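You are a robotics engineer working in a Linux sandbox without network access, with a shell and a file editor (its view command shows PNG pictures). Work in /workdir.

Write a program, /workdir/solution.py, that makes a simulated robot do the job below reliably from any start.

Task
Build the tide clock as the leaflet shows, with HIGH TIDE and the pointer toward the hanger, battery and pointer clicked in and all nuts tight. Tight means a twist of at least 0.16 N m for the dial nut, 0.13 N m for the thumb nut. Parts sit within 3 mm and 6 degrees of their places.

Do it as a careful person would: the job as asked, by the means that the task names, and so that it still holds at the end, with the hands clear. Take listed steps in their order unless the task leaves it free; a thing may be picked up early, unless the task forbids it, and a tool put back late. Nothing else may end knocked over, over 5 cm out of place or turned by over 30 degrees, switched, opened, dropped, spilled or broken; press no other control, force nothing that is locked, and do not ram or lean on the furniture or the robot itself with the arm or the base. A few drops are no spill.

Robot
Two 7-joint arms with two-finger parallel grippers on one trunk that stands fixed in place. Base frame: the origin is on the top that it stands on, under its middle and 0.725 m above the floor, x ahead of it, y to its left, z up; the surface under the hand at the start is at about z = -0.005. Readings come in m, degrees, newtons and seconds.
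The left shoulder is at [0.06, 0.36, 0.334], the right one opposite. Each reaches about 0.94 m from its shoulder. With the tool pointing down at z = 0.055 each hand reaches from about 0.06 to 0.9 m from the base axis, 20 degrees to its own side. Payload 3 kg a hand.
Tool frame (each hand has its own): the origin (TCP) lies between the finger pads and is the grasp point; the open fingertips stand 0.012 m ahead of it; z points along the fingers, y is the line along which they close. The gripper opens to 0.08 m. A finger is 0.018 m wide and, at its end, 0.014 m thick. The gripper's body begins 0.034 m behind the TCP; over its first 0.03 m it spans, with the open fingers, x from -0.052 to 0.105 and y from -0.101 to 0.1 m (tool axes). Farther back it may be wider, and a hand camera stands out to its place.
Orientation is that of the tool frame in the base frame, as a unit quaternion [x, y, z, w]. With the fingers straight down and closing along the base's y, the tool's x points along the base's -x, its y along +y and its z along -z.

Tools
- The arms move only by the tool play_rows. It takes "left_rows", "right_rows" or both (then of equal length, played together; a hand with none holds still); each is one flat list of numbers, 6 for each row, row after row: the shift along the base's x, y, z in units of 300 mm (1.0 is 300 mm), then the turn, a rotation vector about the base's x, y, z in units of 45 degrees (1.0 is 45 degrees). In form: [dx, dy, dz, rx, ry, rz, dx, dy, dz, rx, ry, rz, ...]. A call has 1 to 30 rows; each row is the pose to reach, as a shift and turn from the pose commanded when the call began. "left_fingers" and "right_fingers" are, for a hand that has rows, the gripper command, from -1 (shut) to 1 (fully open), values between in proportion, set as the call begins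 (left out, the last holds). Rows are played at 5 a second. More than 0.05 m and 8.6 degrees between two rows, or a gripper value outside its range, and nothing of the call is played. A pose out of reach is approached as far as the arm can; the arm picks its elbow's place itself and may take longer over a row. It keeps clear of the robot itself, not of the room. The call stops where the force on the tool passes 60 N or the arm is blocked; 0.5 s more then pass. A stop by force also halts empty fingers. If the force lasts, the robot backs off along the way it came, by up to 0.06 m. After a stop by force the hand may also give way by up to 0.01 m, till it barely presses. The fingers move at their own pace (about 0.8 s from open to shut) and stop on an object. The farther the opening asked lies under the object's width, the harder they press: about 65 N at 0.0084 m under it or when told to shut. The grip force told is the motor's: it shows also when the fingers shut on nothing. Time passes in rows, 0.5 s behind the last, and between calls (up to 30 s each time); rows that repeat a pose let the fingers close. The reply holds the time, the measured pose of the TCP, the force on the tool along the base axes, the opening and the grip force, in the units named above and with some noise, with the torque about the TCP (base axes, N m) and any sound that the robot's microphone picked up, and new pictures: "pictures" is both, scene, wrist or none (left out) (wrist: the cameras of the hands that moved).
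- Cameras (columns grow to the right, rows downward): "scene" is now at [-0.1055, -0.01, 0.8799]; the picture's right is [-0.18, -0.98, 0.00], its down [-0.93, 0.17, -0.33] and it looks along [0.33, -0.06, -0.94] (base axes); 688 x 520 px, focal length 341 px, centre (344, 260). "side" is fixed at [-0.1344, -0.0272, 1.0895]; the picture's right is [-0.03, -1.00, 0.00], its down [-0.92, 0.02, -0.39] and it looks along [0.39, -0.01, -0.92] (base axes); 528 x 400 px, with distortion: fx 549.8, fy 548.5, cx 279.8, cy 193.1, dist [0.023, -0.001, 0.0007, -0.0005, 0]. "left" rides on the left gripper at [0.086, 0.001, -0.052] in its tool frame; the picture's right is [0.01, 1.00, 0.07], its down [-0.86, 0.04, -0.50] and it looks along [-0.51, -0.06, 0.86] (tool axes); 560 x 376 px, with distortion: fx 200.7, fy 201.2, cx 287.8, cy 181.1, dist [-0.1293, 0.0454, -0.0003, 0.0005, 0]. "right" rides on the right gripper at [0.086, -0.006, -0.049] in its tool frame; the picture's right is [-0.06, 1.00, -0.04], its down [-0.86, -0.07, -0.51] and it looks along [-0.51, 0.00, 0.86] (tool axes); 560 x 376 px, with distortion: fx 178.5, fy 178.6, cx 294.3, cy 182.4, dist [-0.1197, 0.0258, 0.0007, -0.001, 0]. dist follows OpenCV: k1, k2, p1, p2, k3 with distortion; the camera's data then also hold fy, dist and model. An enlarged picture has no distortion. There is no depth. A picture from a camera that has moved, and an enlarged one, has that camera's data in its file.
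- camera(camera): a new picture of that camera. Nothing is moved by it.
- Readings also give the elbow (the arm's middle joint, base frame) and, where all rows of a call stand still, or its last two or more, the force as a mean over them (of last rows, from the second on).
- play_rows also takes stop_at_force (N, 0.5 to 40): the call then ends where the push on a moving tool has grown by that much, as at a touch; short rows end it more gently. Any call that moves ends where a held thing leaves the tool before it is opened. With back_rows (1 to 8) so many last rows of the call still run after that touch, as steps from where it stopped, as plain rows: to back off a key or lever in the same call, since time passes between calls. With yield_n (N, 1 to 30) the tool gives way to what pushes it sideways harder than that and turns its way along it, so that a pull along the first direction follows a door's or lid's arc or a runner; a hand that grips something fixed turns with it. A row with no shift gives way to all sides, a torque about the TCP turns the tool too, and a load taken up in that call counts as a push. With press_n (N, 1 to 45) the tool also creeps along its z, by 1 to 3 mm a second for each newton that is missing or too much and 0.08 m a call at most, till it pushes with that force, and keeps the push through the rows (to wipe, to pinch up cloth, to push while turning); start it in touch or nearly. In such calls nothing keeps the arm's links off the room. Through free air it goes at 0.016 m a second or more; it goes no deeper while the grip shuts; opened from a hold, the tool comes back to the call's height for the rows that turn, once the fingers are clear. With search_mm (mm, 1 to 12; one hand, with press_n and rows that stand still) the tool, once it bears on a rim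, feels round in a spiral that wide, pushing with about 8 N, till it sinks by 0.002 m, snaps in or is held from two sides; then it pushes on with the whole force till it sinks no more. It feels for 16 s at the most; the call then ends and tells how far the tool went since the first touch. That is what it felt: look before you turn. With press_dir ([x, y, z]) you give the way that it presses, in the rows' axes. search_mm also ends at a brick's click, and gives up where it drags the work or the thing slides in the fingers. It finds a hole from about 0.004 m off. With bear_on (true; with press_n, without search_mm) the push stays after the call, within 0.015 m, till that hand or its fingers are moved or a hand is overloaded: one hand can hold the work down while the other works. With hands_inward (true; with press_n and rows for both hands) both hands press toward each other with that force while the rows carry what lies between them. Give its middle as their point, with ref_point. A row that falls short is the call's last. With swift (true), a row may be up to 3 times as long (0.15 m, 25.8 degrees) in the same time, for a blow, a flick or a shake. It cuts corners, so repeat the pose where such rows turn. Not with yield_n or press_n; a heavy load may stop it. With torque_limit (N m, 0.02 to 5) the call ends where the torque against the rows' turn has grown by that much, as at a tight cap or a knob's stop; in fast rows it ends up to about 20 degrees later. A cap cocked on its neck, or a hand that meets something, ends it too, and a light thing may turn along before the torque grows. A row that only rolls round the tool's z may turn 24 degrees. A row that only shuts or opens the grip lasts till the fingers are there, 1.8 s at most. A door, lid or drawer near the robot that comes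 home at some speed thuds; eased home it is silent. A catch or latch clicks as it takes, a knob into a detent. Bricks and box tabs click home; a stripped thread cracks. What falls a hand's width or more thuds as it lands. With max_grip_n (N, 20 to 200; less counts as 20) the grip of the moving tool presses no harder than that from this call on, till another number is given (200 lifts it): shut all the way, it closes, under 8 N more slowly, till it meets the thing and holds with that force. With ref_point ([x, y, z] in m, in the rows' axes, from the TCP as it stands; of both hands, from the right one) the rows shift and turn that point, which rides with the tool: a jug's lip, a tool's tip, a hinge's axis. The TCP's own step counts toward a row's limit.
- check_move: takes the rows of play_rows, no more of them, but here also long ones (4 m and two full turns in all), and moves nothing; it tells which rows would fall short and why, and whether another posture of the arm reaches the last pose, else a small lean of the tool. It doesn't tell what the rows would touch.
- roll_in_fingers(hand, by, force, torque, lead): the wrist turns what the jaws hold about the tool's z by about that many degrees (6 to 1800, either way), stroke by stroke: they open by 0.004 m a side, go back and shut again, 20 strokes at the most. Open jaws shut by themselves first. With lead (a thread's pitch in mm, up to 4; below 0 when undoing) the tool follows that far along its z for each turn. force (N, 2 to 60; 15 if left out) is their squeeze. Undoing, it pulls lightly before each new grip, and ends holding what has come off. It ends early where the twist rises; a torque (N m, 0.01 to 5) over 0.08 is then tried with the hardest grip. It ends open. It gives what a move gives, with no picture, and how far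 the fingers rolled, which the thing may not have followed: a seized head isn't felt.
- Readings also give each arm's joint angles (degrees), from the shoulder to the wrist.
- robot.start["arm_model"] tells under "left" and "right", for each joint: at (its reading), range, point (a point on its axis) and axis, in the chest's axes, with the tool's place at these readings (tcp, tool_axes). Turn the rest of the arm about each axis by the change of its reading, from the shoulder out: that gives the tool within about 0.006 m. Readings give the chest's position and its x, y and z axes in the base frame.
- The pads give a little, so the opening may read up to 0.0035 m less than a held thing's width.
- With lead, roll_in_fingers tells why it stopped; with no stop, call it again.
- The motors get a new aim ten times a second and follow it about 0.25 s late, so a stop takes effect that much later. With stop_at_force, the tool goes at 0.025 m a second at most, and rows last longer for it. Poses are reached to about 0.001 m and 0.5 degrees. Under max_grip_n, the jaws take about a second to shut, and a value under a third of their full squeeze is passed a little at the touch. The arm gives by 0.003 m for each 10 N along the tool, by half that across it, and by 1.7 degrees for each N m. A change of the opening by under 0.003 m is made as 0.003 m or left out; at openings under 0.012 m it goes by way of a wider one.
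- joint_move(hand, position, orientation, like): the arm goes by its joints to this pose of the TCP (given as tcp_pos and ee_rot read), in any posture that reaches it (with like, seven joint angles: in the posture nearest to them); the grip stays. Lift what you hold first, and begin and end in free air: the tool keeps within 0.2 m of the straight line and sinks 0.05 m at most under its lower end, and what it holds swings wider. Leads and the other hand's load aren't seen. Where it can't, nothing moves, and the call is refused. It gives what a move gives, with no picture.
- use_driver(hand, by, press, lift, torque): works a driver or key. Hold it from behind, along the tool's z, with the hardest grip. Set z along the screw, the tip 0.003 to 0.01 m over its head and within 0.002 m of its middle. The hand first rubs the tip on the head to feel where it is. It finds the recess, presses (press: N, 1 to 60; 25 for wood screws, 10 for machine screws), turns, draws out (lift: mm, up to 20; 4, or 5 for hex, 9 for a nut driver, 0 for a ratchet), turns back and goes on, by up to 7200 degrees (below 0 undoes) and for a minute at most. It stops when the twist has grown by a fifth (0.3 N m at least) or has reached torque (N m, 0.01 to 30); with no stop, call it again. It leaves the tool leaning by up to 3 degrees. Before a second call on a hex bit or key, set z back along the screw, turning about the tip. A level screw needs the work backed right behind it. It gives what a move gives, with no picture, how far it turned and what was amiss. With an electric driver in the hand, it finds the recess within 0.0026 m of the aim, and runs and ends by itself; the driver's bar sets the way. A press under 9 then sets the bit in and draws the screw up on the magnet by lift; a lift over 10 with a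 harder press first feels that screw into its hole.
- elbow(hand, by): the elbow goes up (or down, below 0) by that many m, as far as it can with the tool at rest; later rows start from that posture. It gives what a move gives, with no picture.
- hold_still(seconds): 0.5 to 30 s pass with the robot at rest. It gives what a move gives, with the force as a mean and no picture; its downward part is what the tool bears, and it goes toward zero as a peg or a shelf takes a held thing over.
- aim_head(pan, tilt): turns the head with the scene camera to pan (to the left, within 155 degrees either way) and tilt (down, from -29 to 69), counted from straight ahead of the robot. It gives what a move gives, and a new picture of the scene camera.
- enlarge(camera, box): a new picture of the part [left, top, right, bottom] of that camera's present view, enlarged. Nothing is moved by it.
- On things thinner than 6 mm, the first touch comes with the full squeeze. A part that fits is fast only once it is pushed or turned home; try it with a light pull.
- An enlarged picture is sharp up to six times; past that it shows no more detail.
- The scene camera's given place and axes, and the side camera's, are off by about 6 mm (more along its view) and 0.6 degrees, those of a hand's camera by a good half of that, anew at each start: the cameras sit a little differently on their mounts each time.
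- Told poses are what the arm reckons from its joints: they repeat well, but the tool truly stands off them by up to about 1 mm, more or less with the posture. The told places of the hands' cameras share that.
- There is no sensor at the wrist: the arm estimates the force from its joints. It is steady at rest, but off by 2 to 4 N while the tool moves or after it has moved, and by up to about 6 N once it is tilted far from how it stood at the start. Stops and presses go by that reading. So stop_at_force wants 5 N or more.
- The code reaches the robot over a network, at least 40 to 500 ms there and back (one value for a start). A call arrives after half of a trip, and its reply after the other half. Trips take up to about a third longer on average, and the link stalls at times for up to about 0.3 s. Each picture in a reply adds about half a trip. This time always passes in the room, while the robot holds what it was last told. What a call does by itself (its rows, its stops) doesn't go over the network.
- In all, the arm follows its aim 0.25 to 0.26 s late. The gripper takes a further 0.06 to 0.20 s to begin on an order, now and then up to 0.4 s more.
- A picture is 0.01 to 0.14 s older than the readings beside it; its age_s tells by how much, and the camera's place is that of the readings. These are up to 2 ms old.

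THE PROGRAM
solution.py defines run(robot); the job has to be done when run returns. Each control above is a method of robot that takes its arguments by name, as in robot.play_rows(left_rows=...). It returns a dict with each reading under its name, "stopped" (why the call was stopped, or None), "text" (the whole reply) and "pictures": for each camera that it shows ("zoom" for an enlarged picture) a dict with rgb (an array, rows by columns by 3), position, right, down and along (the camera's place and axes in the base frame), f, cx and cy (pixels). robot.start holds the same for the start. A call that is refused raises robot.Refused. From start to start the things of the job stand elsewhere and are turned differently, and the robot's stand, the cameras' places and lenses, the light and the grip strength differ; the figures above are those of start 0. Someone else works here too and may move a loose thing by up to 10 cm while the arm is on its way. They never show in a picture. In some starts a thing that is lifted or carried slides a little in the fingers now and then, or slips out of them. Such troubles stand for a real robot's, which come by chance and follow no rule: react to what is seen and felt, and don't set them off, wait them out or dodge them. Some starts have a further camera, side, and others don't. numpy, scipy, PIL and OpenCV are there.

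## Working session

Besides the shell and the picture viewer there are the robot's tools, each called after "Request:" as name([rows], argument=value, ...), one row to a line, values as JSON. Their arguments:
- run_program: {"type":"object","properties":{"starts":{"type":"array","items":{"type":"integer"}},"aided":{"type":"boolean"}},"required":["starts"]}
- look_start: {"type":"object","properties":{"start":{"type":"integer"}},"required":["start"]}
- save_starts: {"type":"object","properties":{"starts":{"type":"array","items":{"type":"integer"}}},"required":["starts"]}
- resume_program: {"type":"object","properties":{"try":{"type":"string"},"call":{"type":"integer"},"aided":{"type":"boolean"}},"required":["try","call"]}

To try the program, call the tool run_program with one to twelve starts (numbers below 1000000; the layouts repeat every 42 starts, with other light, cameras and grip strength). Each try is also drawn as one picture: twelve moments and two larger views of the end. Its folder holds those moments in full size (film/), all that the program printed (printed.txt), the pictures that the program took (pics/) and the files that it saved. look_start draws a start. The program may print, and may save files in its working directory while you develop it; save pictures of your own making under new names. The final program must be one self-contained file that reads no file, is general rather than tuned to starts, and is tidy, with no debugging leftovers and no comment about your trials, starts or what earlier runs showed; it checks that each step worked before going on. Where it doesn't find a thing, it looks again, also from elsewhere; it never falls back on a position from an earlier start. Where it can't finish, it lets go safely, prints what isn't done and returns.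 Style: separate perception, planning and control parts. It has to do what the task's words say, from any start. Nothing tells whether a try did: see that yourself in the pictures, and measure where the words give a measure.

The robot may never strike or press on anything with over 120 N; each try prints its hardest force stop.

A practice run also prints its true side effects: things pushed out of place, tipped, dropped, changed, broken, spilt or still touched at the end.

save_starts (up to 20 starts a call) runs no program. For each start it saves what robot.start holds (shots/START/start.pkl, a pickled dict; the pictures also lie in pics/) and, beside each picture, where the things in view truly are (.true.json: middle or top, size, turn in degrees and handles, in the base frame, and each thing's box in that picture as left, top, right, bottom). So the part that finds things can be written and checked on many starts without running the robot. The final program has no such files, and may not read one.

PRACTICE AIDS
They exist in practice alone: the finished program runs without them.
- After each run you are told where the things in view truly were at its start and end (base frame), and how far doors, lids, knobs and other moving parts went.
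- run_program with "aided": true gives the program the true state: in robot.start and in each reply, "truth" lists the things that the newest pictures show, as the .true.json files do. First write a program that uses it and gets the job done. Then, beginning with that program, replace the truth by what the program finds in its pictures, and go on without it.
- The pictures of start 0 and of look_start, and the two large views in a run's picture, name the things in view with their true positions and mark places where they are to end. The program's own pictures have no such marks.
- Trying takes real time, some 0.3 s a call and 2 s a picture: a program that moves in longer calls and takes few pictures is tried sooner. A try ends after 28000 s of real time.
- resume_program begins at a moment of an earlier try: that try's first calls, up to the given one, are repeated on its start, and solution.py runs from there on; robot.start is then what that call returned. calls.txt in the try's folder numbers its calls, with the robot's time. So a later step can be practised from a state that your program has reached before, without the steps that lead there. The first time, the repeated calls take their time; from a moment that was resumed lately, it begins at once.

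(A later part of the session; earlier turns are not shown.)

```bash
cd /workdir && cat src/m_look.py
```

```text
# ======================================================================================
# Control: looking
# ======================================================================================

HEAD_TILES = list(itertools.product(((-0.1, 0.36), (0.26, 0.78)), ((-0.68, 0.08), (-0.08, 0.64))))
OUT_OF_THE_HEADS_SIGHT = [(0.19, -0.47), (0.33, -0.54), (0.11, 0.0), (0.19, 0.47), (0.33, 0.54)]
SEARCH_DISC = Shape().circle(100, 0, 16).tube(0, 100, 0, 1)


class Lookout:
    """Takes the pictures that keep the room's map true, and lets one arm at a time into the room."""

    def __init__(self, robot, room, arms):
        self.robot, self.room, self.arms = robot, room, arms
        self.head = None
        self.doubts = []

    def colours(self, camera, view, screens=()):
        room = self.room
        places = room.table.places(0.008)
        places = places[view.shows(view.project(places))]
        for body in room.fixtures + [thing.body for thing in room.things]:
            places = places[body.distance(places + UP * 0.002) > 0.012]
        if len(places) > 20:
            camera.tone = main_tone(tones(view.sample(view.project(places))), camera.tone)
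        tone = main_tone(tones(view.smooth[::8, ::8]).reshape(-1, 3)) if camera.tone is None else camera.tone
        return Colours(view, tone, [*room.fixtures, *screens])

    def missing(self, kind):
        wanted = 1 if kind is REST else sum(seat.kind is kind and seat not in self.room.fitted for seat in SEATS)
        return wanted - sum(thing.kind is kind for thing in self.room.loose)

    def gather(self, pictures):
        """Adds the missing loose things that some pictures show, the large ones first."""
        room, places = self.room, self.room.table.places(0.003)
        for kind in KINDS:
            if self.missing(kind) <= 0:
                continue
            seen = [thing for colours in pictures for thing in spot(kind, colours, places, room.size)]
            for thing, doubt in itertools.product(seen, self.doubts):
                if doubt.kind is kind and flat_distance(doubt.body.pose.p, thing.body.pose.p) < 0.02:
                    thing.score *= 0.85
            while self.missing(kind) > 0 and (best := surest(seen)):
                room.loose.append(best)
                seen = [thing for thing in seen if flat_distance(thing.body.pose.p, best.body.pose.p) > 0.015]
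                for colours in pictures:
                    colours.hide(best.body)

    def find_clock(self, overview):
        """Finds the case, with whatever is in it, from the head; at first its size is open, too."""
        room = self.room
        kind, sizes = (room.clock.kind, [room.size]) if room.clock else (CASE, [1.0, 0.9, 0.95, 1.05, 1.1])
        seen = []
        for place in overview.peaks(kind.shape, room.table.places(0.006), sizes[0], 3):
            colours = self.colours(self.head, self.head.look(ORIGIN, place[None], 0.15))
            seen += [(thing, colours.view) for size in sizes for thing in spot(kind, colours, patch(place, 0.021, 0.003), size, 1)]
            if surest((thing for thing, _ in seen), 0.75):
                break
        clock = surest(thing for thing, _ in seen)
        if not clock:
            raise Setback("the case is not to be seen")
        if not room.clock:
            clock.body = fit(clock.body, [dict(seen)[clock]], freedom(yaw=3, size=0.03), reach=(2, 1, 0.6)).body
        room.clock, room.size = clock, clock.body.size

    def survey(self):
        """Maps the table anew from the head, with both arms out of the way."""
        room = self.room
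        for arm in self.arms.values():
            arm.park()
        if not self.head:
            self.head = Camera(self.robot, "scene", self.robot.aim_head(pan=0, tilt=69)["pictures"]["scene"], ORIGIN)
        overview = self.colours(self.head, self.head.look(ORIGIN))
        if not room.leaflet:
            room.leaflet = find_leaflet(overview, room.table)
            overview.hide(room.leaflet)
        self.find_clock(overview)
        room.loose = []
        self.gather([self.colours(self.head, self.head.look(ORIGIN, lattice(xs, ys, room.level)), [room.clock.body])
                     for xs, ys in HEAD_TILES])

    def search_table(self, kind):
        """Looks over the table with the hands' cameras until a missing thing turns up."""
        room = self.room
        places = np.vstack([[(x, y, room.level) for x, y in OUT_OF_THE_HEADS_SIGHT],
                            *(lattice((0.05, 0.22, 0.39, 0.56), y, room.level) for y in np.arange(-0.54, 0.55, 0.18))])
        for place in places[room.table.covers(places, -0.04)]:
            if any(fixture.distance(place[None] + UP * 0.01)[0] < 0 for fixture in room.fixtures):
                continue
            arm = self.use("left" if place[1] > 0.01 else "right")
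            disc = Body(SEARCH_DISC, Pose(place))
            if self.hover_over(arm, disc, arm.aim):
                self.gather([self.colours(arm.camera, arm.look(disc.edges, 0.02), [thing.body for thing in room.things])])
            if any(thing.kind is kind for thing in room.loose):
                return

    def find(self, kind):
        if not any(thing.kind is kind for thing in self.room.loose):
            self.search_table(kind)
        thing = surest((thing for thing in self.room.loose if thing.kind is kind), 0)
        if not thing:
            raise Setback(f"the {kind.name} is nowhere to be seen")
        return thing

    def use(self, hand):
        """Gives the room to one arm."""
        arm = self.arms[hand]
        for other in self.arms.values():
            if other is not arm:
                other.park()
        if not arm.calibrated:
            self.calibrate(arm)
        return arm

    def hover_over(self, arm, body, like, opening=None, distance=None, slant=0):
        bulk = replace(arm.bulk, opening=opening or arm.opening)
        poses = viewpoints(self.room, arm.hand, arm.camera, body, like, bulk, distance, slant)
        return any(arm.travel(pose, opening) for pose in itertools.islice(poses, 10))

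    def find_again(self, arm, thing, view, span):
        """Tells whether a view shows a thing within a span of its known place, and notes where."""
        room = self.room
        colours = self.colours(arm.camera, view, [other.body for other in room.things if other is not thing])
        kind = thing.kind if arm.calibrated else replace(thing.kind, heights=(0, -7, 7, -14, 14))
        found = surest(spot(kind, colours, patch(thing.body.pose.at_height(room.level).p, span, 0.003), room.size, 2), 0.45)
        if found:
            thing.body, thing.score = found.body, found.score
        return bool(found)

    def study(self, arm, thing, like, opening=None, distance=None):
        """Looks down on a thing from close by, following it if it has been moved, and returns that view."""
        slant = 0
        for _ in range(4):
            if not self.hover_over(arm, thing.body, like, opening, distance, slant):
                raise Setback(f"the {arm.hand} hand cannot get a look at the {thing.kind.name}")
            view = arm.look(thing.body.edges, 0.022)
            if self.find_again(arm, thing, view, 0.021):
                return view
            if not self.find_again(arm, thing, arm.look(), 0.135):
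                if slant:
                    break
                slant, distance = 30, 0.24
        self.doubts.append(thing)
        raise Setback(f"the {thing.kind.name} is not where it was seen")

    def touch_rim(self, arm):
        """The height at which the shut fingers meet the case's rim, or the ring on it, and that height in the drawing."""
        room = self.room
        drawn = RIM_HEIGHT + sum(seat.kind.shape.height for seat in room.fitted if seat.kind is RING)
        for angle in sorted((90, 270, 45, 135, 225, 315), key=lambda a: abs(wrap(a + room.clock.body.pose.yaw, 180)), reverse=True):
            point = room.clock.body.to_room(74 * heading(angle) + UP * drawn)
            for pose in poses_to_press(room, arm.hand, point, room.clock.body.pose.yaw + angle + vec(0, 180)):
                if arm.travel(pose.raised(0.018), 0.0) and arm.feel_down(pose.p[2] - 0.018):
                    return arm.pose.p[2] - FINGERTIP, drawn
        raise Setback(f"the {arm.hand} hand did not meet the case's rim")

    def calibrate(self, arm):
        """Finds how a hand's camera truly sits, and the table's height and the parts' size, on the case."""
        room, clock = self.room, self.room.clock
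        known, views, sightings = clock.body.pose.p, [], []
        middle = bearing(known - SHOULDERS[arm.hand]) + MIDDLE_TWIST[arm.hand]
        sense = np.sign(Posture(arm.hand, arm.aim).twist) or 1
        for twist, distance in ((110, None), (20, 0.16), (-70, 0.24), (-130, 0.16)):
            views.append(self.study(arm, clock, Pose(known, pointing_down(middle + sense * twist)), 0.0, distance))
            sightings.append(clock.body)
            clock.body = clock.body.at(clock.body.pose.at_height(room.level))
        found = fit_camera(sightings, views, room.level, 0.004)
        if not found:
            raise Setback("the pictures of the case do not agree")
        clock.body = found.body
        touched, drawn = self.touch_rim(arm)
        arm.rise()
        found = fit_camera(sightings, [*views, arm.look(clock.body.edges, 0.006)], touched - drawn * found.body.size * MM, 0.0)
        if not found:
            raise Setback("the case does not stand where the hand felt it")
        offset = found.body.pose.p - known
        if any(other.calibrated for other in self.arms.values()) or np.linalg.norm(offset) > 0.025:
            offset = offset * (0, 0, 1)
        room.correct(offset, found.body.size)
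        self.head.error = self.head.error + np.r_[offset @ self.head.mount.R, 0, 0, 0]
        clock.body, arm.camera.error, arm.calibrated = found.body, found.camera_error, True

    def track_clock(self, arm, screens=()):
        """Tells whether the clock is still about where it was, and notes its exact place."""
        clock = self.room.clock
        view = arm.look(clock.body.edges, 0.006)
        body = search(clock.body, view, 3 * MM, (0, -2, 2), screens, cells=4)
        found = fit(body, [view], freedom(z=1 * MM, yaw=2), screens)
        if found.score() < 0.45:
            return False
        clock.body = found.body
        return True

    def line_up(self, arm, seat):
        """Measures, in one picture, how the load sits in the fingers and where that stands which is to take it."""
        room, carried = self.room, arm.carried
        view = arm.look(np.vstack([carried.edges, room.seated(seat).edges]), 0.008)
        view.screens, clock = [arm.fingers], room.clock.body
        turning = 3 * bool(seat.kind.symmetry)
        found = fit(carried, [view], freedom(xy=0.5 * MM, z=0.5 * MM, tilt=0.5, yaw=turning), [clock], reach=(0.8, 0.4, 0.25))
        slid = fit(search(carried, view, 6 * MM, screens=[clock]), [view],
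                   freedom(xy=4 * MM, z=4 * MM, tilt=6, yaw=turning), [clock], reach=(2, 1.2, 0.8, 0.4, 0.25))
        found = slid if slid.score() > found.score() + 0.12 else found
        arm.load.body = carried.at(arm.pose.inverse() @ found.body.pose)
        pieces = [replace(clock, shape=CASE.shape), *(room.seated(other) for other in SEATS if other in room.fitted)]
        guide = pieces.pop(1 if seat.on_shaft else 0)
        exact = fit(guide, [view], freedom(xy=0.4 * MM), [found.body, *pieces], reach=(0.6, 0.4, 0.25)).body
        room.clock.body = clock.at(clock.pose.shifted(exact.pose.p - guide.pose.p))
        return found.score() > 0.35

    def inspect(self, arm, seat, height):
        """The body of a part that sits in its seat at a height, as seen from above, or None if it is not there."""
        room = self.room
        wanted = room.seated(seat)
        if not self.track_clock(arm, [wanted]):
            self.study(arm, room.clock, arm.aim)
        wanted = room.seated(seat)
        wanted = wanted.at(wanted.pose.at_height(room.clock.body.to_room((0, 0, height))[2]))
        view, screens = arm.look(wanted.edges, 0.01), [room.clock_without(seat)]
        turns = (0, -3, 3, -6, 6, -9, 9) if seat.kind.symmetry else (0,)
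        found = fit(search(wanted, view, 3 * MM, turns, screens, cells=6), [view], freedom(yaw=max(turns)), screens)
        askew = abs(wrap(found.body.pose.yaw - wanted.pose.yaw))
        in_place = found.score() > 0.4 and flat_distance(found.body.pose.p, wanted.pose.p) < 3.5 * MM and askew < 4.5
        return found.body if in_place else None

    def watch_turning(self, arm, seat, most):
        """How far the clock has turned with the nut that the hand is on, in degrees clockwise."""
        room, clock = self.room, self.room.clock
        body, pivot = room.clock_without(seat), Pose(room.seated(seat).pose.p)
        view, screens = arm.look(body.edges, 0.004), [room.seated(seat)]
        starts = {0.0, likeliest_turn(body, pivot.p, np.arange(4, -most - 6, -1.0), view, screens)}
        found = max((fit(body.swung(pivot.p, angle), [view], freedom(z=0.5 * MM, yaw=2), screens) for angle in starts),
                    key=Fit.score)
        if found.score() < 0.35:
            raise Setback("the clock has moved away under the hand")
        clock.body = clock.body.at(found.body.pose.at_height(body.pose.p[2]))
        return wrap(body.pose.yaw - found.body.pose.yaw)

    def gauge_nut(self, arm, seat):
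        """How far the nut between the fingers seems to stand above its seat."""
        room = self.room
        nut, known = room.seated(seat), room.clock_without(seat)
        view = arm.look(nut.edges, 0.016)
        rest = fit(known, [view], freedom(xy=1 * MM), [nut], reach=(0.8, 0.4, 0.25)).body
        shift = rest.pose.p - known.pose.p
        fits = [fit(nut.at(nut.pose.shifted(shift).raised(rise)), [view], freedom(xy=0.0, z=1 * MM), [rest], reach=(0.5, 0.3, 0.2))
                for rise in vec(0, -1, 1) * MM]
        return room.gap(seat) + max(fits, key=Fit.score).body.pose.p[2] - nut.pose.p[2]
```

```bash
cd /workdir && cat src/p_job.py
```

```text
# ======================================================================================
# Control: the job
# ======================================================================================

THREAD_PITCH = 0.85 * MM
LAST_GAP = 0.6 * MM  # from this height above its seat a nut is turned in small steps
SMALL_STEP, LARGE_STEP, TIGHTENING_TURN, MOST_TURNS = 15.0, 150.0, 38.0, 14
RUNNING_FORCE, MOST_CLICK_FORCE = 6.0, 52.0
HOLDING_FORCE = {DIAL_NUT: 28.0, THUMB_NUT: 44.0}
PROBE_OFFSETS = np.vstack([np.zeros(3), around(0.6, 0, 6), around(1.2, 0, 10), around(1.9, 0, 14)]) * MM
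TRIES_PER_STEP = 8


class Builder:
    """Puts the parts into the clock, one at a time."""

    def __init__(self, robot):
        self.robot = robot
        self.room = Room(find_table(View(robot.start["pictures"]["scene"], np.zeros(6)), NOMINAL_LEVEL))
        self.arms = {hand: Arm(robot, hand, self.room) for hand in HANDS}
        self.lookout = Lookout(robot, self.room, self.arms)
        self.move = None
        self.tried = []

    def candidates(self, thing, seat):
        """Moves for a thing, the best first; a change of hands counts against a move, and so do failed tries."""
        def cost(move):
            arm = self.arms[move.hand]
            return move.cost + 0.6 * arm.parked + 0.4 * (not arm.calibrated) + self.tried.count(move.key)
        direct = sorted(moves_into_clock(self.room, thing, seat), key=cost)
        yield from (move for move in direct if cost(move) < 4)
        yield from (move for move in moves_to_table(self.room, thing, seat) if self.tried.count(move.key) < 2)
        yield from (move for move in direct if cost(move) >= 4)

    def within_reach(self, arm, thing, move):
        bulk = Bulk(move.width + SLACK_TO_TAKE)
        taking, leaving = tool_pose(thing.body, move.grip), tool_pose(move.goal, move.grip)
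        onward = next(self.room.routes(arm.hand, taking, leaving, bulk), None)
        return bool(onward and arm.way(taking, bulk, onward))

    def choose(self, thing, seat):
        """A move that the robot can make, planned on a close look by the hand that is to make it, and that look."""
        views, refused = {}, set()
        for _ in range(80):
            move = next((m for m in self.candidates(thing, seat) if m.key not in refused), None)
            if not move:
                break
            arm = self.lookout.use(move.hand)
            if not self.within_reach(arm, thing, move):
                refused.add(move.key)
            elif arm in views:
                self.tried.append(move.key)
                return move, views[arm]
            else:
                views = {arm: self.lookout.study(arm, thing, tool_pose(thing.body, move.grip), move.width + SLACK_TO_TAKE)}
        raise Setback(f"no hand can get at the {thing.kind.name}")

    def holds(self, arm):
        return max(self.move.width - 4.5 * MM, 1 * MM) < arm.opening < self.move.width + 2.5 * MM

    def take(self, arm, thing, from_above):
        room, move = self.room, self.move
        pose = tool_pose(thing.body, move.grip)
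        hover = max(thing.body.top + 0.004 - thing.body.to_room(move.grip.spot)[2], 0.016)
        if not arm.travel(pose.raised(hover), move.width + SLACK_TO_TAKE):
            raise Setback(f"there is no way to the {thing.kind.name}")
        thing.body, score = triangulate(thing, room.level, from_above, arm.look(thing.body.edges, 0.012))
        if score < 0.35:
            raise Setback(f"the {thing.kind.name} is no longer under the hand")
        pose = tool_pose(thing.body, move.grip)
        arm.go(pose.at_height(arm.aim.p[2]))
        if arm.feel_down(pose.p[2], 2.5 * MM):
            raise Setback(f"the fingers met something above the {thing.kind.name}")
        arm.set_fingers(0.0)
        if not self.holds(arm):
            raise Setback(f"the fingers did not close on the {thing.kind.name}")
        held = thing.body.at(arm.pose.inverse() @ thing.body.pose)
        arm.load = Thing(thing.kind, held.at(held.pose.shifted(held.to_room(move.grip.spot) * (0, -1, 0))))
        room.loose.remove(thing)
        arm.rise()

    def let_go(self, arm):
        arm.ease_off()
        arm.set_fingers(self.move.width + SLACK_TO_LEAVE)
        arm.load = None
        arm.rise(0.02)

    def set_down(self, arm, first=()):
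        """Puts the load on the table, at the first free place where nothing turns out to lie under it."""
        room, taken = self.room, []
        for goal in itertools.chain(first, resting_places(room, arm.hand, arm.load, self.move.grip)):
            pose = tool_pose(goal, self.move.grip)
            if any(flat_distance(goal.pose.p, place) < 0.03 for place in taken) or not arm.travel(pose.raised(0.022)):
                continue
            arm.feel_down(pose.p[2] - 0.006)
            if arm.pose.p[2] < pose.p[2] + 0.004 or len(taken) == 2:
                room.loose.append(Thing(arm.load.kind, goal))
                return self.let_go(arm)
            taken.append(goal.pose.p)
            arm.rise()
        raise Setback(f"there is no free place for the {arm.load.kind.name}")

    def seat_pose(self, arm, seat, height):
        """The tool's pose that holds the load upright over its seat, its foot at a height in the case's drawing."""
        wanted, held = self.room.seated(seat).pose, arm.load.body.pose
        planned, symmetry = self.move.goal.pose.yaw, seat.kind.symmetry
        yaw = planned + wrap(wanted.yaw - planned, symmetry) if symmetry else planned
        foot = wanted.at_height(self.room.clock.body.to_room((0, 0, height))[2]).p
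        R = turn((0, 0, yaw)) @ held.R.T if symmetry else pointing_down(yaw + self.move.grip.yaw)
        return Pose(foot - R @ held.p, R)

    def bring_over(self, arm, seat):
        for _ in range(3):
            if not arm.travel(self.seat_pose(arm, seat, CASE.shape.height).raised(0.018)):
                raise Setback(f"there is no way to the clock with the {seat.name}")
            if self.lookout.track_clock(arm):
                break
            self.lookout.study(arm, self.room.clock, arm.aim)
        else:
            raise Setback("the clock is not under the hand")
        if not self.holds(arm) or not self.lookout.line_up(arm, seat):
            raise Setback(f"the {seat.name} has slipped in the fingers")

    def lower_into(self, arm, seat):
        """Lowers the load until it rests inside its seat, probing round if it stops higher."""
        pose, bottom = self.seat_pose(arm, seat, seat.inside), self.seat_pose(arm, seat, seat.place[2] - 4).p[2]
        arm.go(self.seat_pose(arm, seat, seat.entry).raised(0.004))
        for offset in PROBE_OFFSETS:
            if offset.any():
                clear = arm.pose.p[2] + 2 * MM
                arm.follow([arm.aim.at_height(clear), pose.shifted(offset).at_height(clear)])
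            if not arm.feel_down(bottom, 1 * MM) or not self.holds(arm):
                break
            if arm.pose.p[2] < pose.p[2]:
                if seat.kind in (DIAL, RING) and not (self.lookout.line_up(arm, seat) and arm.carried.pose.tilt < 4):
                    break
                return
            if not offset.any() and not self.lookout.track_clock(arm):
                break
        raise Setback(f"the {seat.name} does not go into its place")

    def push_home(self, arm, z):
        """Presses harder and harder until something clicks; else tells whether the tool is down at a height."""
        for force in np.linspace(10, MOST_CLICK_FORCE, 7):
            if arm.heard_click:
                break
            arm.bear_down(force)
        return arm.heard_click or arm.pose.p[2] < z + 0.8 * MM

    def press_in(self, arm, seat):
        """Clicks in a part that lies on its catch, with the tips of the shut fingers."""
        room, part = self.room, self.room.seated(seat)
        top = part.to_room(vec(0, -4 * (seat.kind is BATTERY), seat.kind.shape.height)) - UP * room.gap(seat)
        for pose in poses_to_press(room, arm.hand, top, part.pose.yaw + vec(90, 270)):
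            if arm.travel(pose.raised(0.026), 0.0):
                arm.go(pose.raised(0.01))
                arm.feel_down(pose.p[2] - 0.002)
                clicked = self.push_home(arm, pose.p[2] + 0.7 * MM)
                arm.rise(0.02)
                return clicked
        return False

    def regrip(self, arm, seat):
        """Opens round a nut, rolls back by whole facets and shuts on it again; tells how far the hand can turn on."""
        opening, nut = self.move.width + SLACK_TO_TAKE, tool_pose(self.room.seated(seat), self.move.grip).p
        point = arm.pose.at_height(nut[2] - min(self.room.gap(seat), 0)).p
        low, high = stroke_range(self.room, arm.hand, point, opening)
        yaw = Posture(arm.hand, arm.aim).yaw
        back = max((high - yaw + 1) // 45 * 45, 0)
        arm.roll(back, first=[arm.pose.p - arm.aim.p, np.zeros(3)], last=[point - arm.pose.p], opening=opening)
        arm.set_fingers(0.0)
        if not self.holds(arm) or yaw + back - low < SMALL_STEP:
            raise Setback(f"the {arm.hand} hand cannot turn the {seat.name}")
        return yaw + back - low

    def turn_nut(self, arm, seat, angle):
        """Turns the nut in the fingers clockwise; tells how far the clock went round with it."""
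        arm.roll(-angle)
        along = self.lookout.watch_turning(arm, seat, angle)
        self.room.sink(seat, (angle - along) / 360 * THREAD_PITCH)
        return along

    def run_stroke(self, arm, seat):
        """Runs a nut down by one stroke, in smaller steps as it nears its seat; tells whether it got there."""
        room, span = self.room, self.regrip(arm, seat)
        room.sink(seat, 0.5 * (room.gap(seat) - self.lookout.gauge_nut(arm, seat)))
        arm.bear_down(RUNNING_FORCE)
        while span >= SMALL_STEP:
            step = min(span, np.clip((room.gap(seat) - LAST_GAP) / THREAD_PITCH * 360, SMALL_STEP, LARGE_STEP))
            span -= step
            if self.turn_nut(arm, seat, step) > 3:
                return True
        return False

    def tighten(self, arm, seat):
        """Turns a seated nut on until it is tight, holding the clock down with it, and tries it with a light turn."""
        span = turned = 0.0
        for _ in range(5):
            if span < SMALL_STEP:
                span = self.regrip(arm, seat)
                unloaded, level = arm.force, arm.pose.p[2]
            span -= SMALL_STEP
            inward = (self.room.clock.body.pose.p - arm.pose.p) * (1, 1, 0) / (STUD_X * MM)
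            arm.push(HOLDING_FORCE[seat.kind] * (0.2 * inward - UP), unloaded)
            opening = arm.opening
            along = self.turn_nut(arm, seat, SMALL_STEP)
            turned += SMALL_STEP - along if abs(arm.opening - opening) < 0.35 * MM else 0
            if turned > TIGHTENING_TURN or along > 0.7 * SMALL_STEP or arm.pose.p[2] < level - 1.8 * MM:
                break
        self.regrip(arm, seat)
        return self.turn_nut(arm, seat, 10) > 5

    def screw_down(self, arm, seat):
        """Screws down a nut that sits on its thread; tells whether it came tight."""
        room, opening = self.room, self.move.width + SLACK_TO_TAKE
        point = tool_pose(room.seated(seat), self.move.grip).p
        low, high = stroke_range(room, arm.hand, point, opening)
        if np.linalg.norm(arm.pose.p - point) > 0.008:
            if not arm.travel(Pose(point, pointing_down(high)).raised(0.025), opening) or arm.feel_down(point[2]):
                return False
        strokes = math.ceil(MOST_TURNS * 360 / max(high - low - 20, 45))
        return any(self.run_stroke(arm, seat) and self.tighten(arm, seat) for _ in range(strokes))

    def insert(self, seat):
        """Brings a part from the table to its seat, where the hand keeps hold of it."""
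        room = self.room
        for _ in range(3):
            thing = self.lookout.find(seat.kind)
            self.move, view = self.choose(thing, seat)
            arm = self.arms[self.move.hand]
            self.take(arm, thing, view)
            if self.move.into_clock:
                break
            self.set_down(arm, [self.move.goal])
        else:
            raise Setback(f"the {seat.name} cannot be taken so that it fits")
        self.bring_over(arm, seat)
        arm.heard_click = False
        self.lower_into(arm, seat)
        part = room.seated(seat)
        room.build_in(seat, part.at(part.pose.at_height(arm.carried.pose.p[2])))

    def fasten(self, arm, seat):
        """Clicks a part in or screws it down, if it needs that, and lets go of it; tells whether it is fast."""
        if seat.kind in (DIAL_NUT, THUMB_NUT):
            arm.load = None
            fast = self.screw_down(arm, seat)
            self.let_go(arm)
            return fast
        if arm.load:
            if seat.kind is POINTER:
                self.push_home(arm, -math.inf)
            self.let_go(arm)
        return seat.kind not in (BATTERY, POINTER) or arm.heard_click or self.press_in(arm, seat)

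    def fit_part(self, seat):
        room, lookout = self.room, self.lookout
        if seat in room.fitted:
            arm = lookout.use(self.move.hand)
            lookout.study(arm, room.clock, arm.aim)
        else:
            self.insert(seat)
            arm = self.arms[self.move.hand]
        fast = self.fasten(arm, seat)
        room.build_in(seat, lookout.inspect(arm, seat, seat.place[2] if fast else room.fitted[seat][0][2]))
        if seat not in room.fitted or not fast:
            raise Setback(f"the {seat.name} does not sit as it should")
        self.tried.clear()

    def free_hands(self):
        """Leaves both hands empty, open and above the table."""
        for arm in self.arms.values():
            if arm.parked:
                continue
            if arm.load and self.holds(arm):
                arm.rise()
                self.set_down(arm)
            elif self.move:
                self.let_go(arm)

    def attempt(self, step):
        """Does a step, starting over with a new survey after a setback; tells whether it got done."""
        for again in range(TRIES_PER_STEP):
            try:
                if again:
                    self.free_hands()
                    self.lookout.survey()
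                step()
                return True
            except (Setback, self.robot.Refused) as setback:
                print(f"Setback: {setback}")
        return False

    def begin(self):
        for arm in self.arms.values():
            arm.play(straight(arm.aim, arm.aim.at_height(max(arm.aim.p[2], 0.36))))
        self.lookout.survey()

    def finish(self):
        self.free_hands()
        for arm in self.arms.values():
            arm.park()


def run(robot):
    builder = Builder(robot)
    undone = list(SEATS)
    if builder.attempt(builder.begin):
        while undone and builder.attempt(lambda: builder.fit_part(undone[0])):
            undone.pop(0)
    builder.attempt(builder.finish)
    print("Not done: " + ", ".join(seat.name for seat in undone) if undone else "The tide clock is built.")
```

```bash
cd /workdir && cat src/e_spot.py src/g_room.py
```

```text
# ======================================================================================
# Perception: finding things by their colours
# ======================================================================================

def tones(rgb):
    """Redness, blueness and brightness, as logarithms so that light and colour cast only add to them."""
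    log = np.log(rgb + 8.0)
    return np.stack([log[..., 0] - log[..., 1], log[..., 2] - log[..., 1], log.mean(axis=-1)], axis=-1)


def tint_gap(samples, tone):
    return np.linalg.norm((samples - tone)[..., :2], axis=-1)


def main_tone(samples, seed=None):
    """The commonest tone among samples, or the commonest near a seed."""
    tone = np.median(samples, axis=0) if seed is None else seed
    for reach in (0.15, 0.08, 0.05) if seed is None else (0.08, 0.05):
        near = tint_gap(samples, tone) < reach
        if near.mean() > 0.08:
            tone = np.median(samples[near], axis=0)
    return tone


@dataclass
class Table:
    """The table top, with x pointing at the wall behind it."""
    pose: Pose
    depth: float
    width: float

    def covers(self, points, margin=0.0):
        local = np.abs(self.pose.local(points))
        return (local[..., 0] < self.depth / 2 - margin) & (local[..., 1] < self.width / 2 - margin)

    def places(self, spacing):
        xs, ys = (np.arange(-side / 2, side / 2, spacing) for side in (self.depth, self.width))
        return self.pose.apply(lattice(xs, ys, 0))


def find_table(view, level):
    """The rectangle of the even colour that lies before the robot."""
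    xs, ys = np.arange(-0.45, 1.15, 0.005), np.arange(-1.0, 1.0, 0.005)
    plane = lattice(xs, ys, level).reshape(len(xs), len(ys), 3)
    pixels = view.project(plane)
    seen = tones(cv2.GaussianBlur(view.sample(pixels), (0, 0), 0.8))
    middle = (np.abs(plane[..., 0] - 0.3) < 0.2) & (np.abs(plane[..., 1]) < 0.3)
    tone = main_tone(seen[middle])
    outlines = []
    for tolerance in (0.085, 0.06, 0.04):
        mask = (tint_gap(seen, tone) < tolerance) & (np.abs(seen[..., 2] - tone[2]) < 0.7) & view.shows(pixels)
        mask = cv2.morphologyEx(mask.astype(np.uint8), cv2.MORPH_OPEN, np.ones((3, 3)))
        labels = cv2.connectedComponents(mask, connectivity=4)[1]
        top = (np.bincount(labels[middle], minlength=labels.max() + 1) > 50)[labels] & (labels > 0)
        centre, sides, angle = cv2.minAreaRect(plane[top][:, :2].astype(np.float32))
        depth, width = sides if abs(wrap(angle, 180)) < 45 else sides[::-1]
        yaw = wrap(angle, 90)
        if depth > width:
            depth, width, yaw = width, depth, wrap(yaw + 90, 180)
        outlines.append(Table(Pose.upright((*centre, level), yaw), depth, width))
    return min(outlines, key=lambda table: math.dist((table.depth, table.width), TABLE_SIZE))


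def rising(value, edge, width):
    return np.clip((value - edge) / width + 0.5, 0, 1)


def backdrop(seen, tone):
    """The table's tone all over a picture, following slow changes of the light."""
    small = seen[::4, ::4] - tone.astype(np.float32)
    bare = ((tint_gap(small, 0) < 0.08) & (np.abs(small[..., 2]) < 0.7)).astype(np.float32)
    local = cv2.GaussianBlur(small * bare[..., None], (0, 0), 12) / (cv2.GaussianBlur(bare, (0, 0), 12)[..., None] + 0.03)
    return cv2.resize(local, seen.shape[1::-1]) + tone.astype(np.float32)


class Colours:
    """How far each pixel of a view is of each named colour, judged against the table's tone."""

    def __init__(self, view, tone, screens):
        self.view = view
        seen = tones(view.smooth)
        red, blue, light = np.moveaxis(seen - backdrop(seen, tone), -1, 0)
        black = rising(-light, 0.95, 0.3)
        glare = rising(view.smooth[..., :2].min(axis=-1), 232, 20) * rising(light, 0.25, 0.2)
        thing = np.max([rising(np.hypot(red, blue), 0.09, 0.08), black, glare], axis=0)
        grey = thing * rising(blue, 0.03, 0.1) * rising(-red, -0.38, 0.1) * rising(red, -0.22, 0.1)
        pale = thing * rising(light, 0.2, 0.2) * rising(blue, -0.03, 0.1) * rising(-red, -0.36, 0.1)
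        self.maps = {
            "table": 1 - thing, "warm": rising(red, 0.27, 0.12), "pale": pale,
            "brass": np.maximum(rising(red, 0.1, 0.1) * rising(-blue, 0.12, 0.15) * rising(light, -0.6, 0.4), glare),
            "blue": rising(-red, 0.1, 0.12) * rising(blue, 0.18, 0.12),
            "dark": np.maximum(grey * rising(-light, -0.4, 0.5), black), "bright": rising(light, 0.3, 0.6),
            "cream": pale * rising(red - blue, -0.07, 0.12), "sky": pale * rising(blue - red, 0.07, 0.12),
            "steel": np.maximum(grey * rising(light, -0.3, 0.3), glare),
        }
        self.hidden = np.pad(np.zeros(red[2:, 2:].shape, np.uint8), 1, constant_values=1)
        self.screens = []
        for body in (*view.screens, *screens):
            self.hide(body)

    def hide(self, body):
        """Leaves out the pixels that a known body covers."""
        if body not in self.view.screens:
            self.screens.append(body)
        for chunk in body.shape.chunks:
            corners = body.to_room(chunk)
            if self.view.pose.local(corners)[:, 2].min() > 0.01:
                cv2.fillConvexPoly(self.hidden, cv2.convexHull(self.view.project(corners).round().astype(np.int32)), 1)

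    def match(self, paints, places, yaw, size):
        """How well the paints of a shape agree with the picture at each place, from 0 to 1."""
        rows, columns = self.view.rgb.shape[:2]
        product, in_sight = 1.0, 0.0
        for colour, points in paints:
            pixels = self.view.project(places[:, None] + points @ turn((0, 0, yaw)).T * (size * MM))
            pixels = np.clip(pixels + 0.5, 0, (columns - 1, rows - 1)).astype(int)
            index = pixels[..., 1] * columns + pixels[..., 0]
            share, clear = self.maps[colour.removeprefix("not ")].ravel()[index], self.hidden.ravel()[index] == 0
            share = 1 - share if colour.startswith("not ") else share
            product = product * (((share * clear).sum(axis=1) + 0.01) / (clear.sum(axis=1) + 0.03) * 0.98 + 0.02)
            in_sight = in_sight + clear.mean(axis=1) / len(paints)
        return product ** (1 / len(paints)) * rising(in_sight, 0.45, 0.5)

    def peaks(self, shape, places, size, count):
        """The places where a shape may lie, whichever way it is turned."""
        places = places[self.match(shape.paints[:1], places, 0, size) > 0.35]
        scores = self.match(shape.paints[:2], places, 0, size)
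        for _ in range(count):
            if not len(places) or scores.max() < 0.45:
                return
            near = np.linalg.norm(places - places[scores.argmax()], axis=1) < np.clip(shape.radius * MM, 0.016, 0.03)
            yield places[near & (scores > 0.95 * scores.max())].mean(axis=0)
            scores[near] = 0


def patch(centre, span, spacing):
    ticks = np.arange(-span, span + spacing / 2, spacing)
    return lattice(ticks, ticks, 0) + centre


def examine(kind, colours, place, size):
    """The likeliest pose of a kind of thing near a place on the table, by its colours and then by its edges."""
    view, shape = colours.view, kind.shape
    places = patch(place, 9.6 * MM, 1.6 * MM)
    yaws = np.arange(0, max(kind.symmetry, 1), 3)
    scores = np.array([colours.match(shape.paints, places, yaw, size) for yaw in yaws])
    top, things = scores.max(), []
    while scores.max() >= 0.75 * top:
        best_yaw = yaws[scores.max(axis=1).argmax()]
        aside = wrap(yaws - best_yaw, kind.symmetry or 360)
        turned, placed = np.nonzero((scores >= 0.97 * scores.max()) & (np.abs(aside) < 20)[:, None])
        scores[np.abs(aside) < 70] = -1
        for height in kind.heights:
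            foot = view.slide_to_height(places[placed].mean(axis=0), place[2] + height * size * MM)
            body = search(Body(shape, Pose.upright(foot, best_yaw + aside[turned].mean()), size), view, 4 * MM,
                          (-6, -3, 0, 3, 6) if kind.symmetry else (0,), colours.screens, cells=6)
            found = fit(body, [view], freedom(yaw=5 * bool(kind.symmetry)), colours.screens, reach=(1.5, 0.8, 0.5))
            agreement = colours.match(shape.paints, found.body.pose.p[None], found.body.pose.yaw, size)[0]
            things.append(Thing(kind, found.body, agreement * math.sqrt(found.score())))
    return max(things, key=lambda thing: thing.score)


def spot(kind, colours, places, size, count=3):
    """Sightings of a kind of thing among some places on the table."""
    places = places[colours.view.shows(colours.view.project(places))]
    return [examine(kind, colours, place, size) for place in colours.peaks(kind.shape, places, size, count)]


def surest(things, least=0.5):
    return max((thing for thing in things if thing.score >= least), key=lambda thing: thing.score, default=None)


def triangulate(thing, level, from_above, from_aside):
    """The place of a thing that was found in one view, made exact with a second one, and its score in that."""
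    body, fits = thing.body, []
    for height in thing.kind.heights:
        foot = from_above.slide_to_height(body.pose.p, level + height * body.size * MM)
        fits.append(fit(body.at(Pose(foot, body.pose.R)), [from_above, from_aside],
                        freedom(z=1 * MM, yaw=3 * bool(thing.kind.symmetry))))
    body = max(fits, key=Fit.score).body
    return body, fit(body, [from_aside], freedom(xy=0.2 * MM), reach=(0.4,)).score()


def fit_camera(sightings, views, level, doubt):
    """Fits a body that stands at a level, give or take doubt, together with the error of the camera that saw it.

    The sightings are the body as it seemed to stand in the first views. Gives None if a view disagrees.
    """
    rows = [np.c_[np.eye(3), -view.told.R] for view, _ in zip(views, sightings)] + [np.diag([0, 0, 3, 0.3, 0.3, 0.2])]
    goals = [body.pose.p for body in sightings] + [vec(0, 0, 3 * level, 0, 0, 0)]
    x, y, _, *shift = np.linalg.lstsq(np.vstack(rows), np.concatenate(goals), rcond=None)[0]
    body = sightings[0].at(Pose(vec(x, y, level), sightings[0].pose.R))
    found = fit(body, views, freedom(z=doubt, yaw=3, size=0.02), reach=(5, 3, 2, 1.2, 0.7, 0.4),
                camera=(np.r_[shift, 0, 0, 0], vec(0.004, 0.004, 0.006, 0.4, 0.4, 0.4)))
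    worst = min(fit(found.body, [view], freedom(xy=0.2 * MM), reach=(0.6,)).score() for view in views)
    return found if worst > 0.45 else None


def find_leaflet(colours, table):
    """The leaflet, which stands near the middle of the table's far edge."""
    places = table.pose.apply(lattice(table.depth / 2 - np.arange(0.05, 0.24, 0.008), np.arange(-0.3, 0.3, 0.008), 0))
    trials = [(colours.match(LEAFLET.paints, places, yaw, size), yaw, size)
              for yaw in table.pose.yaw - 90 + np.arange(-12, 13, 2) for size in (0.92, 0.96, 1.0, 1.04, 1.08)]
    scores, yaw, size = max(trials, key=lambda trial: trial[0].max())
    rough = Body(LEAFLET, Pose.upright(places[scores.argmax()], yaw), size)
    return fit(rough, [colours.view], freedom(yaw=3, size=0.03), reach=(8, 5, 3)).body


# ======================================================================================
# Planning: room to move
# ======================================================================================

UPPER_ARM, FOREARM, WRIST_OFFSET, HAND_LENGTH = 0.327, 0.393, 0.088, 0.207
MIDDLE_TWIST = {"left": 135.0, "right": 225.0}
TWIST_RANGE = 156.0
FINGERTIP = 0.012
ROW_SHIFT, ROW_TURN = 0.044, 7.5


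def skin(shape, spacing):
    """Points in metres all over the boxes of a shape."""
    points = []
    for low, high in shape.boxes:
        grid = lattice(*(np.linspace(a, b, math.ceil((b - a) / spacing) + 1) for a, b in zip(low, high)))
        points.append(grid[((grid == low) | (grid == high)).any(axis=1)])
    return np.vstack(points) * MM


PALM_SKIN = skin(PALM, 16)


@lru_cache(maxsize=None)
def finger_skin(opening):
    return skin(draw_fingers(opening), 7)


def lean_and_yaw(R):
    """Splits a tool orientation into its lean from straight down (a rotation vector) and its yaw."""
    lean = unit(np.cross(-UP, R[:, 2])) * math.degrees(math.acos(np.clip(-R[2, 2], -1, 1)))
    return lean, bearing(turn(-lean) @ R[:, 0])


class Posture:
    """Roughly how an arm stands, elbow up, with its tool at a pose."""

    def __init__(self, hand, pose):
        self.shoulder = SHOULDERS[hand]
        self.pose = pose
        flange = pose.apply((0, 0, -HAND_LENGTH))
        self.swing = bearing(flange - self.shoulder)
        self.lean, yaw = lean_and_yaw(pose.R)
        self.twist = wrap(yaw - self.swing - MIDDLE_TWIST[hand])
        self.yaw = self.swing + MIDDLE_TWIST[hand] + self.twist
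        self.wrist = flange - WRIST_OFFSET * unit(np.cross(pose.R[:, 2], heading(self.swing + 90)))
        self.stretch = np.linalg.norm(self.wrist - self.shoulder)

    @property
    def possible(self):
        return 0.176 < self.stretch < 0.716 and abs(self.twist) < TWIST_RANGE

    @property
    def strain(self):
        """0 for an easy posture, about 1 for each joint that nears its limit."""
        return (max(0.0, 0.25 - self.stretch) / 0.04 + max(0.0, self.stretch - 0.62) / 0.08
                + max(0.0, abs(self.twist) - 125) / 30)

    def links(self):
        """Centres and radii of balls that cover the arm behind the gripper."""
        way = unit(self.wrist - self.shoulder)
        along = np.clip((UPPER_ARM ** 2 - FOREARM ** 2 + self.stretch ** 2) / (2 * self.stretch), -UPPER_ARM, UPPER_ARM)
        elbow = (self.shoulder + way * along
                 + np.cross(way, heading(self.swing + 90)) * math.sqrt(UPPER_ARM ** 2 - along ** 2))
        centres = [*self.pose.apply(lattice(0, 0, (-0.13, -0.19, -0.25))), self.wrist, (self.wrist + elbow) / 2, elbow]
        return np.array(centres), vec(0.07, 0.055, 0.055, 0.1, 0.09, 0.1)

    def polar(self):
        offset = self.pose.p - self.shoulder
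        return vec(math.hypot(*offset[:2]), bearing(offset), self.pose.p[2], self.yaw, *self.lean[:2])


def from_polar(hand, polar):
    radius, swing, z, yaw, *lean = polar
    return Pose(SHOULDERS[hand] + radius * heading(swing), turn((*lean, 0)) @ pointing_down(yaw)).at_height(z)


def straight(start, end, shift=ROW_SHIFT):
    """Rows from one pose to another in a straight line."""
    count = math.ceil(max(np.linalg.norm(end.p - start.p) / shift,
                          np.linalg.norm(turn_between(start.R, end.R)) / ROW_TURN, 0.5))
    return [start.toward(end, (k + 1) / count) for k in range(count)]


def sweep(hand, corners):
    """Rows along a line of polar coordinates about the arm's own foot, which keeps the wrist in its range."""
    rows = []
    for a, b in zip(corners, corners[1:]):
        step = b - a
        length = math.hypot(step[0], max(a[0], b[0]) * math.radians(step[1]), step[2])
        count = math.ceil(max(length / ROW_SHIFT, (abs(step[3]) + 1.5 * np.linalg.norm(step[4:])) / ROW_TURN))
        rows += [from_polar(hand, a + step * (k + 1) / count) for k in range(count)]
    return rows


@dataclass
class Bulk:
    """What moves with a hand: its fingers at an opening, and a held body, placed in the tool frame."""
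    opening: float
    load: Body = None

    @cached_property
    def fingers(self):
        return finger_skin(round(self.opening / MM))

    @cached_property
    def points(self):
        return np.vstack([self.fingers, self.load.edges]) if self.load else self.fingers


class Room:
    """What is known to stand where."""

    def __init__(self, table):
        self.table = table
        self.walls = Body(draw_walls(table.depth / MM, table.width / MM), table.pose)
        self.size = 1.0
        self.leaflet = None
        self.clock = None
        self.loose = []
        self.fitted = {}

    @property
    def level(self):
        return self.table.pose.p[2]

    @property
    def things(self):
        return [*filter(None, [self.clock]), *self.loose]

    @property
    def fixtures(self):
        return [TRUNK, *filter(None, [self.leaflet])]

    def height(self, drawn):
        """The height in the room of a height in the case's drawing."""
        return self.level + drawn * self.size * MM

    def correct(self, offset, size):
        """Shifts and scales all that is known, once a hand has measured the case more exactly."""
        self.size = size
        self.table.pose = self.table.pose.shifted(offset)
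        self.walls, self.leaflet = (body.at(body.pose.shifted(offset)) for body in (self.walls, self.leaflet))
        for thing in self.things:
            thing.body = Body(thing.body.shape, thing.body.pose.shifted(offset), size)

    def seated(self, seat):
        """The body of a part where it sits, or where it is to sit."""
        play = self.fitted[SEATS[0]][0] * (1, 1, 0) if seat.on_shaft else 0
        place, yaw = self.fitted.get(seat, (vec(*seat.place) + play, 0))
        clock = self.clock.body
        return Body(seat.kind.shape, Pose.upright(clock.to_room(place), clock.pose.yaw + yaw), self.size)

    def gap(self, seat):
        """How far a part in the clock still stands above its seat."""
        return (self.fitted[seat][0][2] - seat.place[2]) * self.size * MM

    def sink(self, seat, depth):
        """Notes that a part in the clock has gone down."""
        part = self.seated(seat)
        self.build_in(seat, part.at(part.pose.raised(-depth)))

    def clock_without(self, left_out=None):
        """The case with the parts in it as one body."""
        shape = Shape().join(CASE.shape)
        shape.paints = CASE.shape.paints
        for seat, (place, yaw) in self.fitted.items():
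            if seat is not left_out:
                shape.join(seat.kind.shape, place, yaw)
        return Body(shape, self.clock.body.pose, self.size)

    def build_in(self, seat, body):
        """Notes that a part sits in the clock as this body, or with None that it does not."""
        self.fitted.pop(seat, None)
        if body:
            yaw = wrap(body.pose.yaw - self.clock.body.pose.yaw, seat.kind.symmetry) if seat.kind.symmetry else 0.0
            place = self.clock.body.to_drawing(body.pose.p)
            place[:2] = seat.place[:2] + np.clip(place - seat.place, -PLAY, PLAY)[:2]
            self.fitted[seat] = (place, yaw)
        self.clock.body = self.clock_without()
        self.clock.kind = replace(CASE, shape=self.clock.body.shape)

    def clearance(self, hand, poses, bulk, handled=None):
        """The least gap between the arm and the room at any of some tool poses; the fingers may touch one thing."""
        tips = np.vstack([pose.apply(bulk.points) for pose in poses])
        palm = np.vstack([pose.apply(PALM_SKIN) for pose in poses])
        whole = np.vstack([tips, palm])
        centres, radii = map(np.concatenate, zip(*(Posture(hand, pose).links() for pose in poses)))
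        gaps = [palm[:, 2].min() - self.level - 0.004, POST.distance(whole).min() - 0.002,
                (POST.distance(centres, 0.15) - radii).min() + 0.02]
        for side, body in COLUMNS.items():
            gaps.append(body.distance(whole).min() / 2)
            if side != hand:
                gaps.append((body.distance(centres, 0.15) - radii).min() / 2 + 0.003)
        for body in filter(None, (self.walls, self.leaflet)):
            gaps += [body.distance(whole).min() - 0.014, (body.distance(centres, 0.15) - radii).min()]
        gaps += [thing.body.distance(palm if thing is handled else whole).min() for thing in self.things]
        return min(gaps)

    def travel_height(self, pose, bulk):
        """The TCP height at which the hand and its load pass over everything that lies on the table."""
        hanging = pose.p[2] - pose.apply(np.vstack([bulk.points, PALM_SKIN]))[:, 2].min()
        return self.height(CASE.shape.height) + 0.014 + hanging

    def routes(self, hand, start, end, bulk):
        """Ways from one pose to another that keep clear of the room, the shorter ones first."""
        a, b = Posture(hand, start).polar(), Posture(hand, end).polar()
        lowest = max(self.travel_height(start, bulk), self.travel_height(end, bulk))
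        ends = [pose.at_height(max(pose.p[2], lowest)) for pose in (start, end)]
        needed = min(0.012, self.clearance(hand, ends, bulk)) - 0.002
        for extra in (0.0, 0.07, 0.15, 0.25):
            up, down = a.copy(), b.copy()
            up[2], down[2] = max(a[2], lowest + extra), max(b[2], lowest + extra)
            front = Posture(hand, Pose(vec(0.3, SHOULDERS[hand][1] / 6, 0), start.R)).polar()
            detours = [[], [np.r_[up[:2], down[2:]]], [np.r_[down[:2], up[2:]]],
                       [np.r_[down[0], up[1], down[2:]]], [np.r_[up[0], down[1], up[2:]]],
                       [np.r_[front[:2], up[2:]], np.r_[front[:2], down[2:]]]]
            for detour in detours:
                rows = sweep(hand, [a, up, *detour, down, b]) or [end]
                if self.clearance(hand, [*ends, *(row for row in rows if row.p[2] > lowest - 1e-5)], bulk) >= needed:
                    yield rows

    def parking_places(self, hand):
        """Poses high over an arm's own side of the table, the ones furthest out of the way first."""
        inward = -np.sign(SHOULDERS[hand][1])
        places = [from_polar(hand, (radius, swing, 0.53, swing + 180, 0, 0))
                  for swing in inward * np.arange(0, 70, 10) for radius in (0.34, 0.40, 0.46)]
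        return sorted(places, key=lambda place: -min(self.clearance(hand, [place], Bulk(0.08)), 0.02))
```

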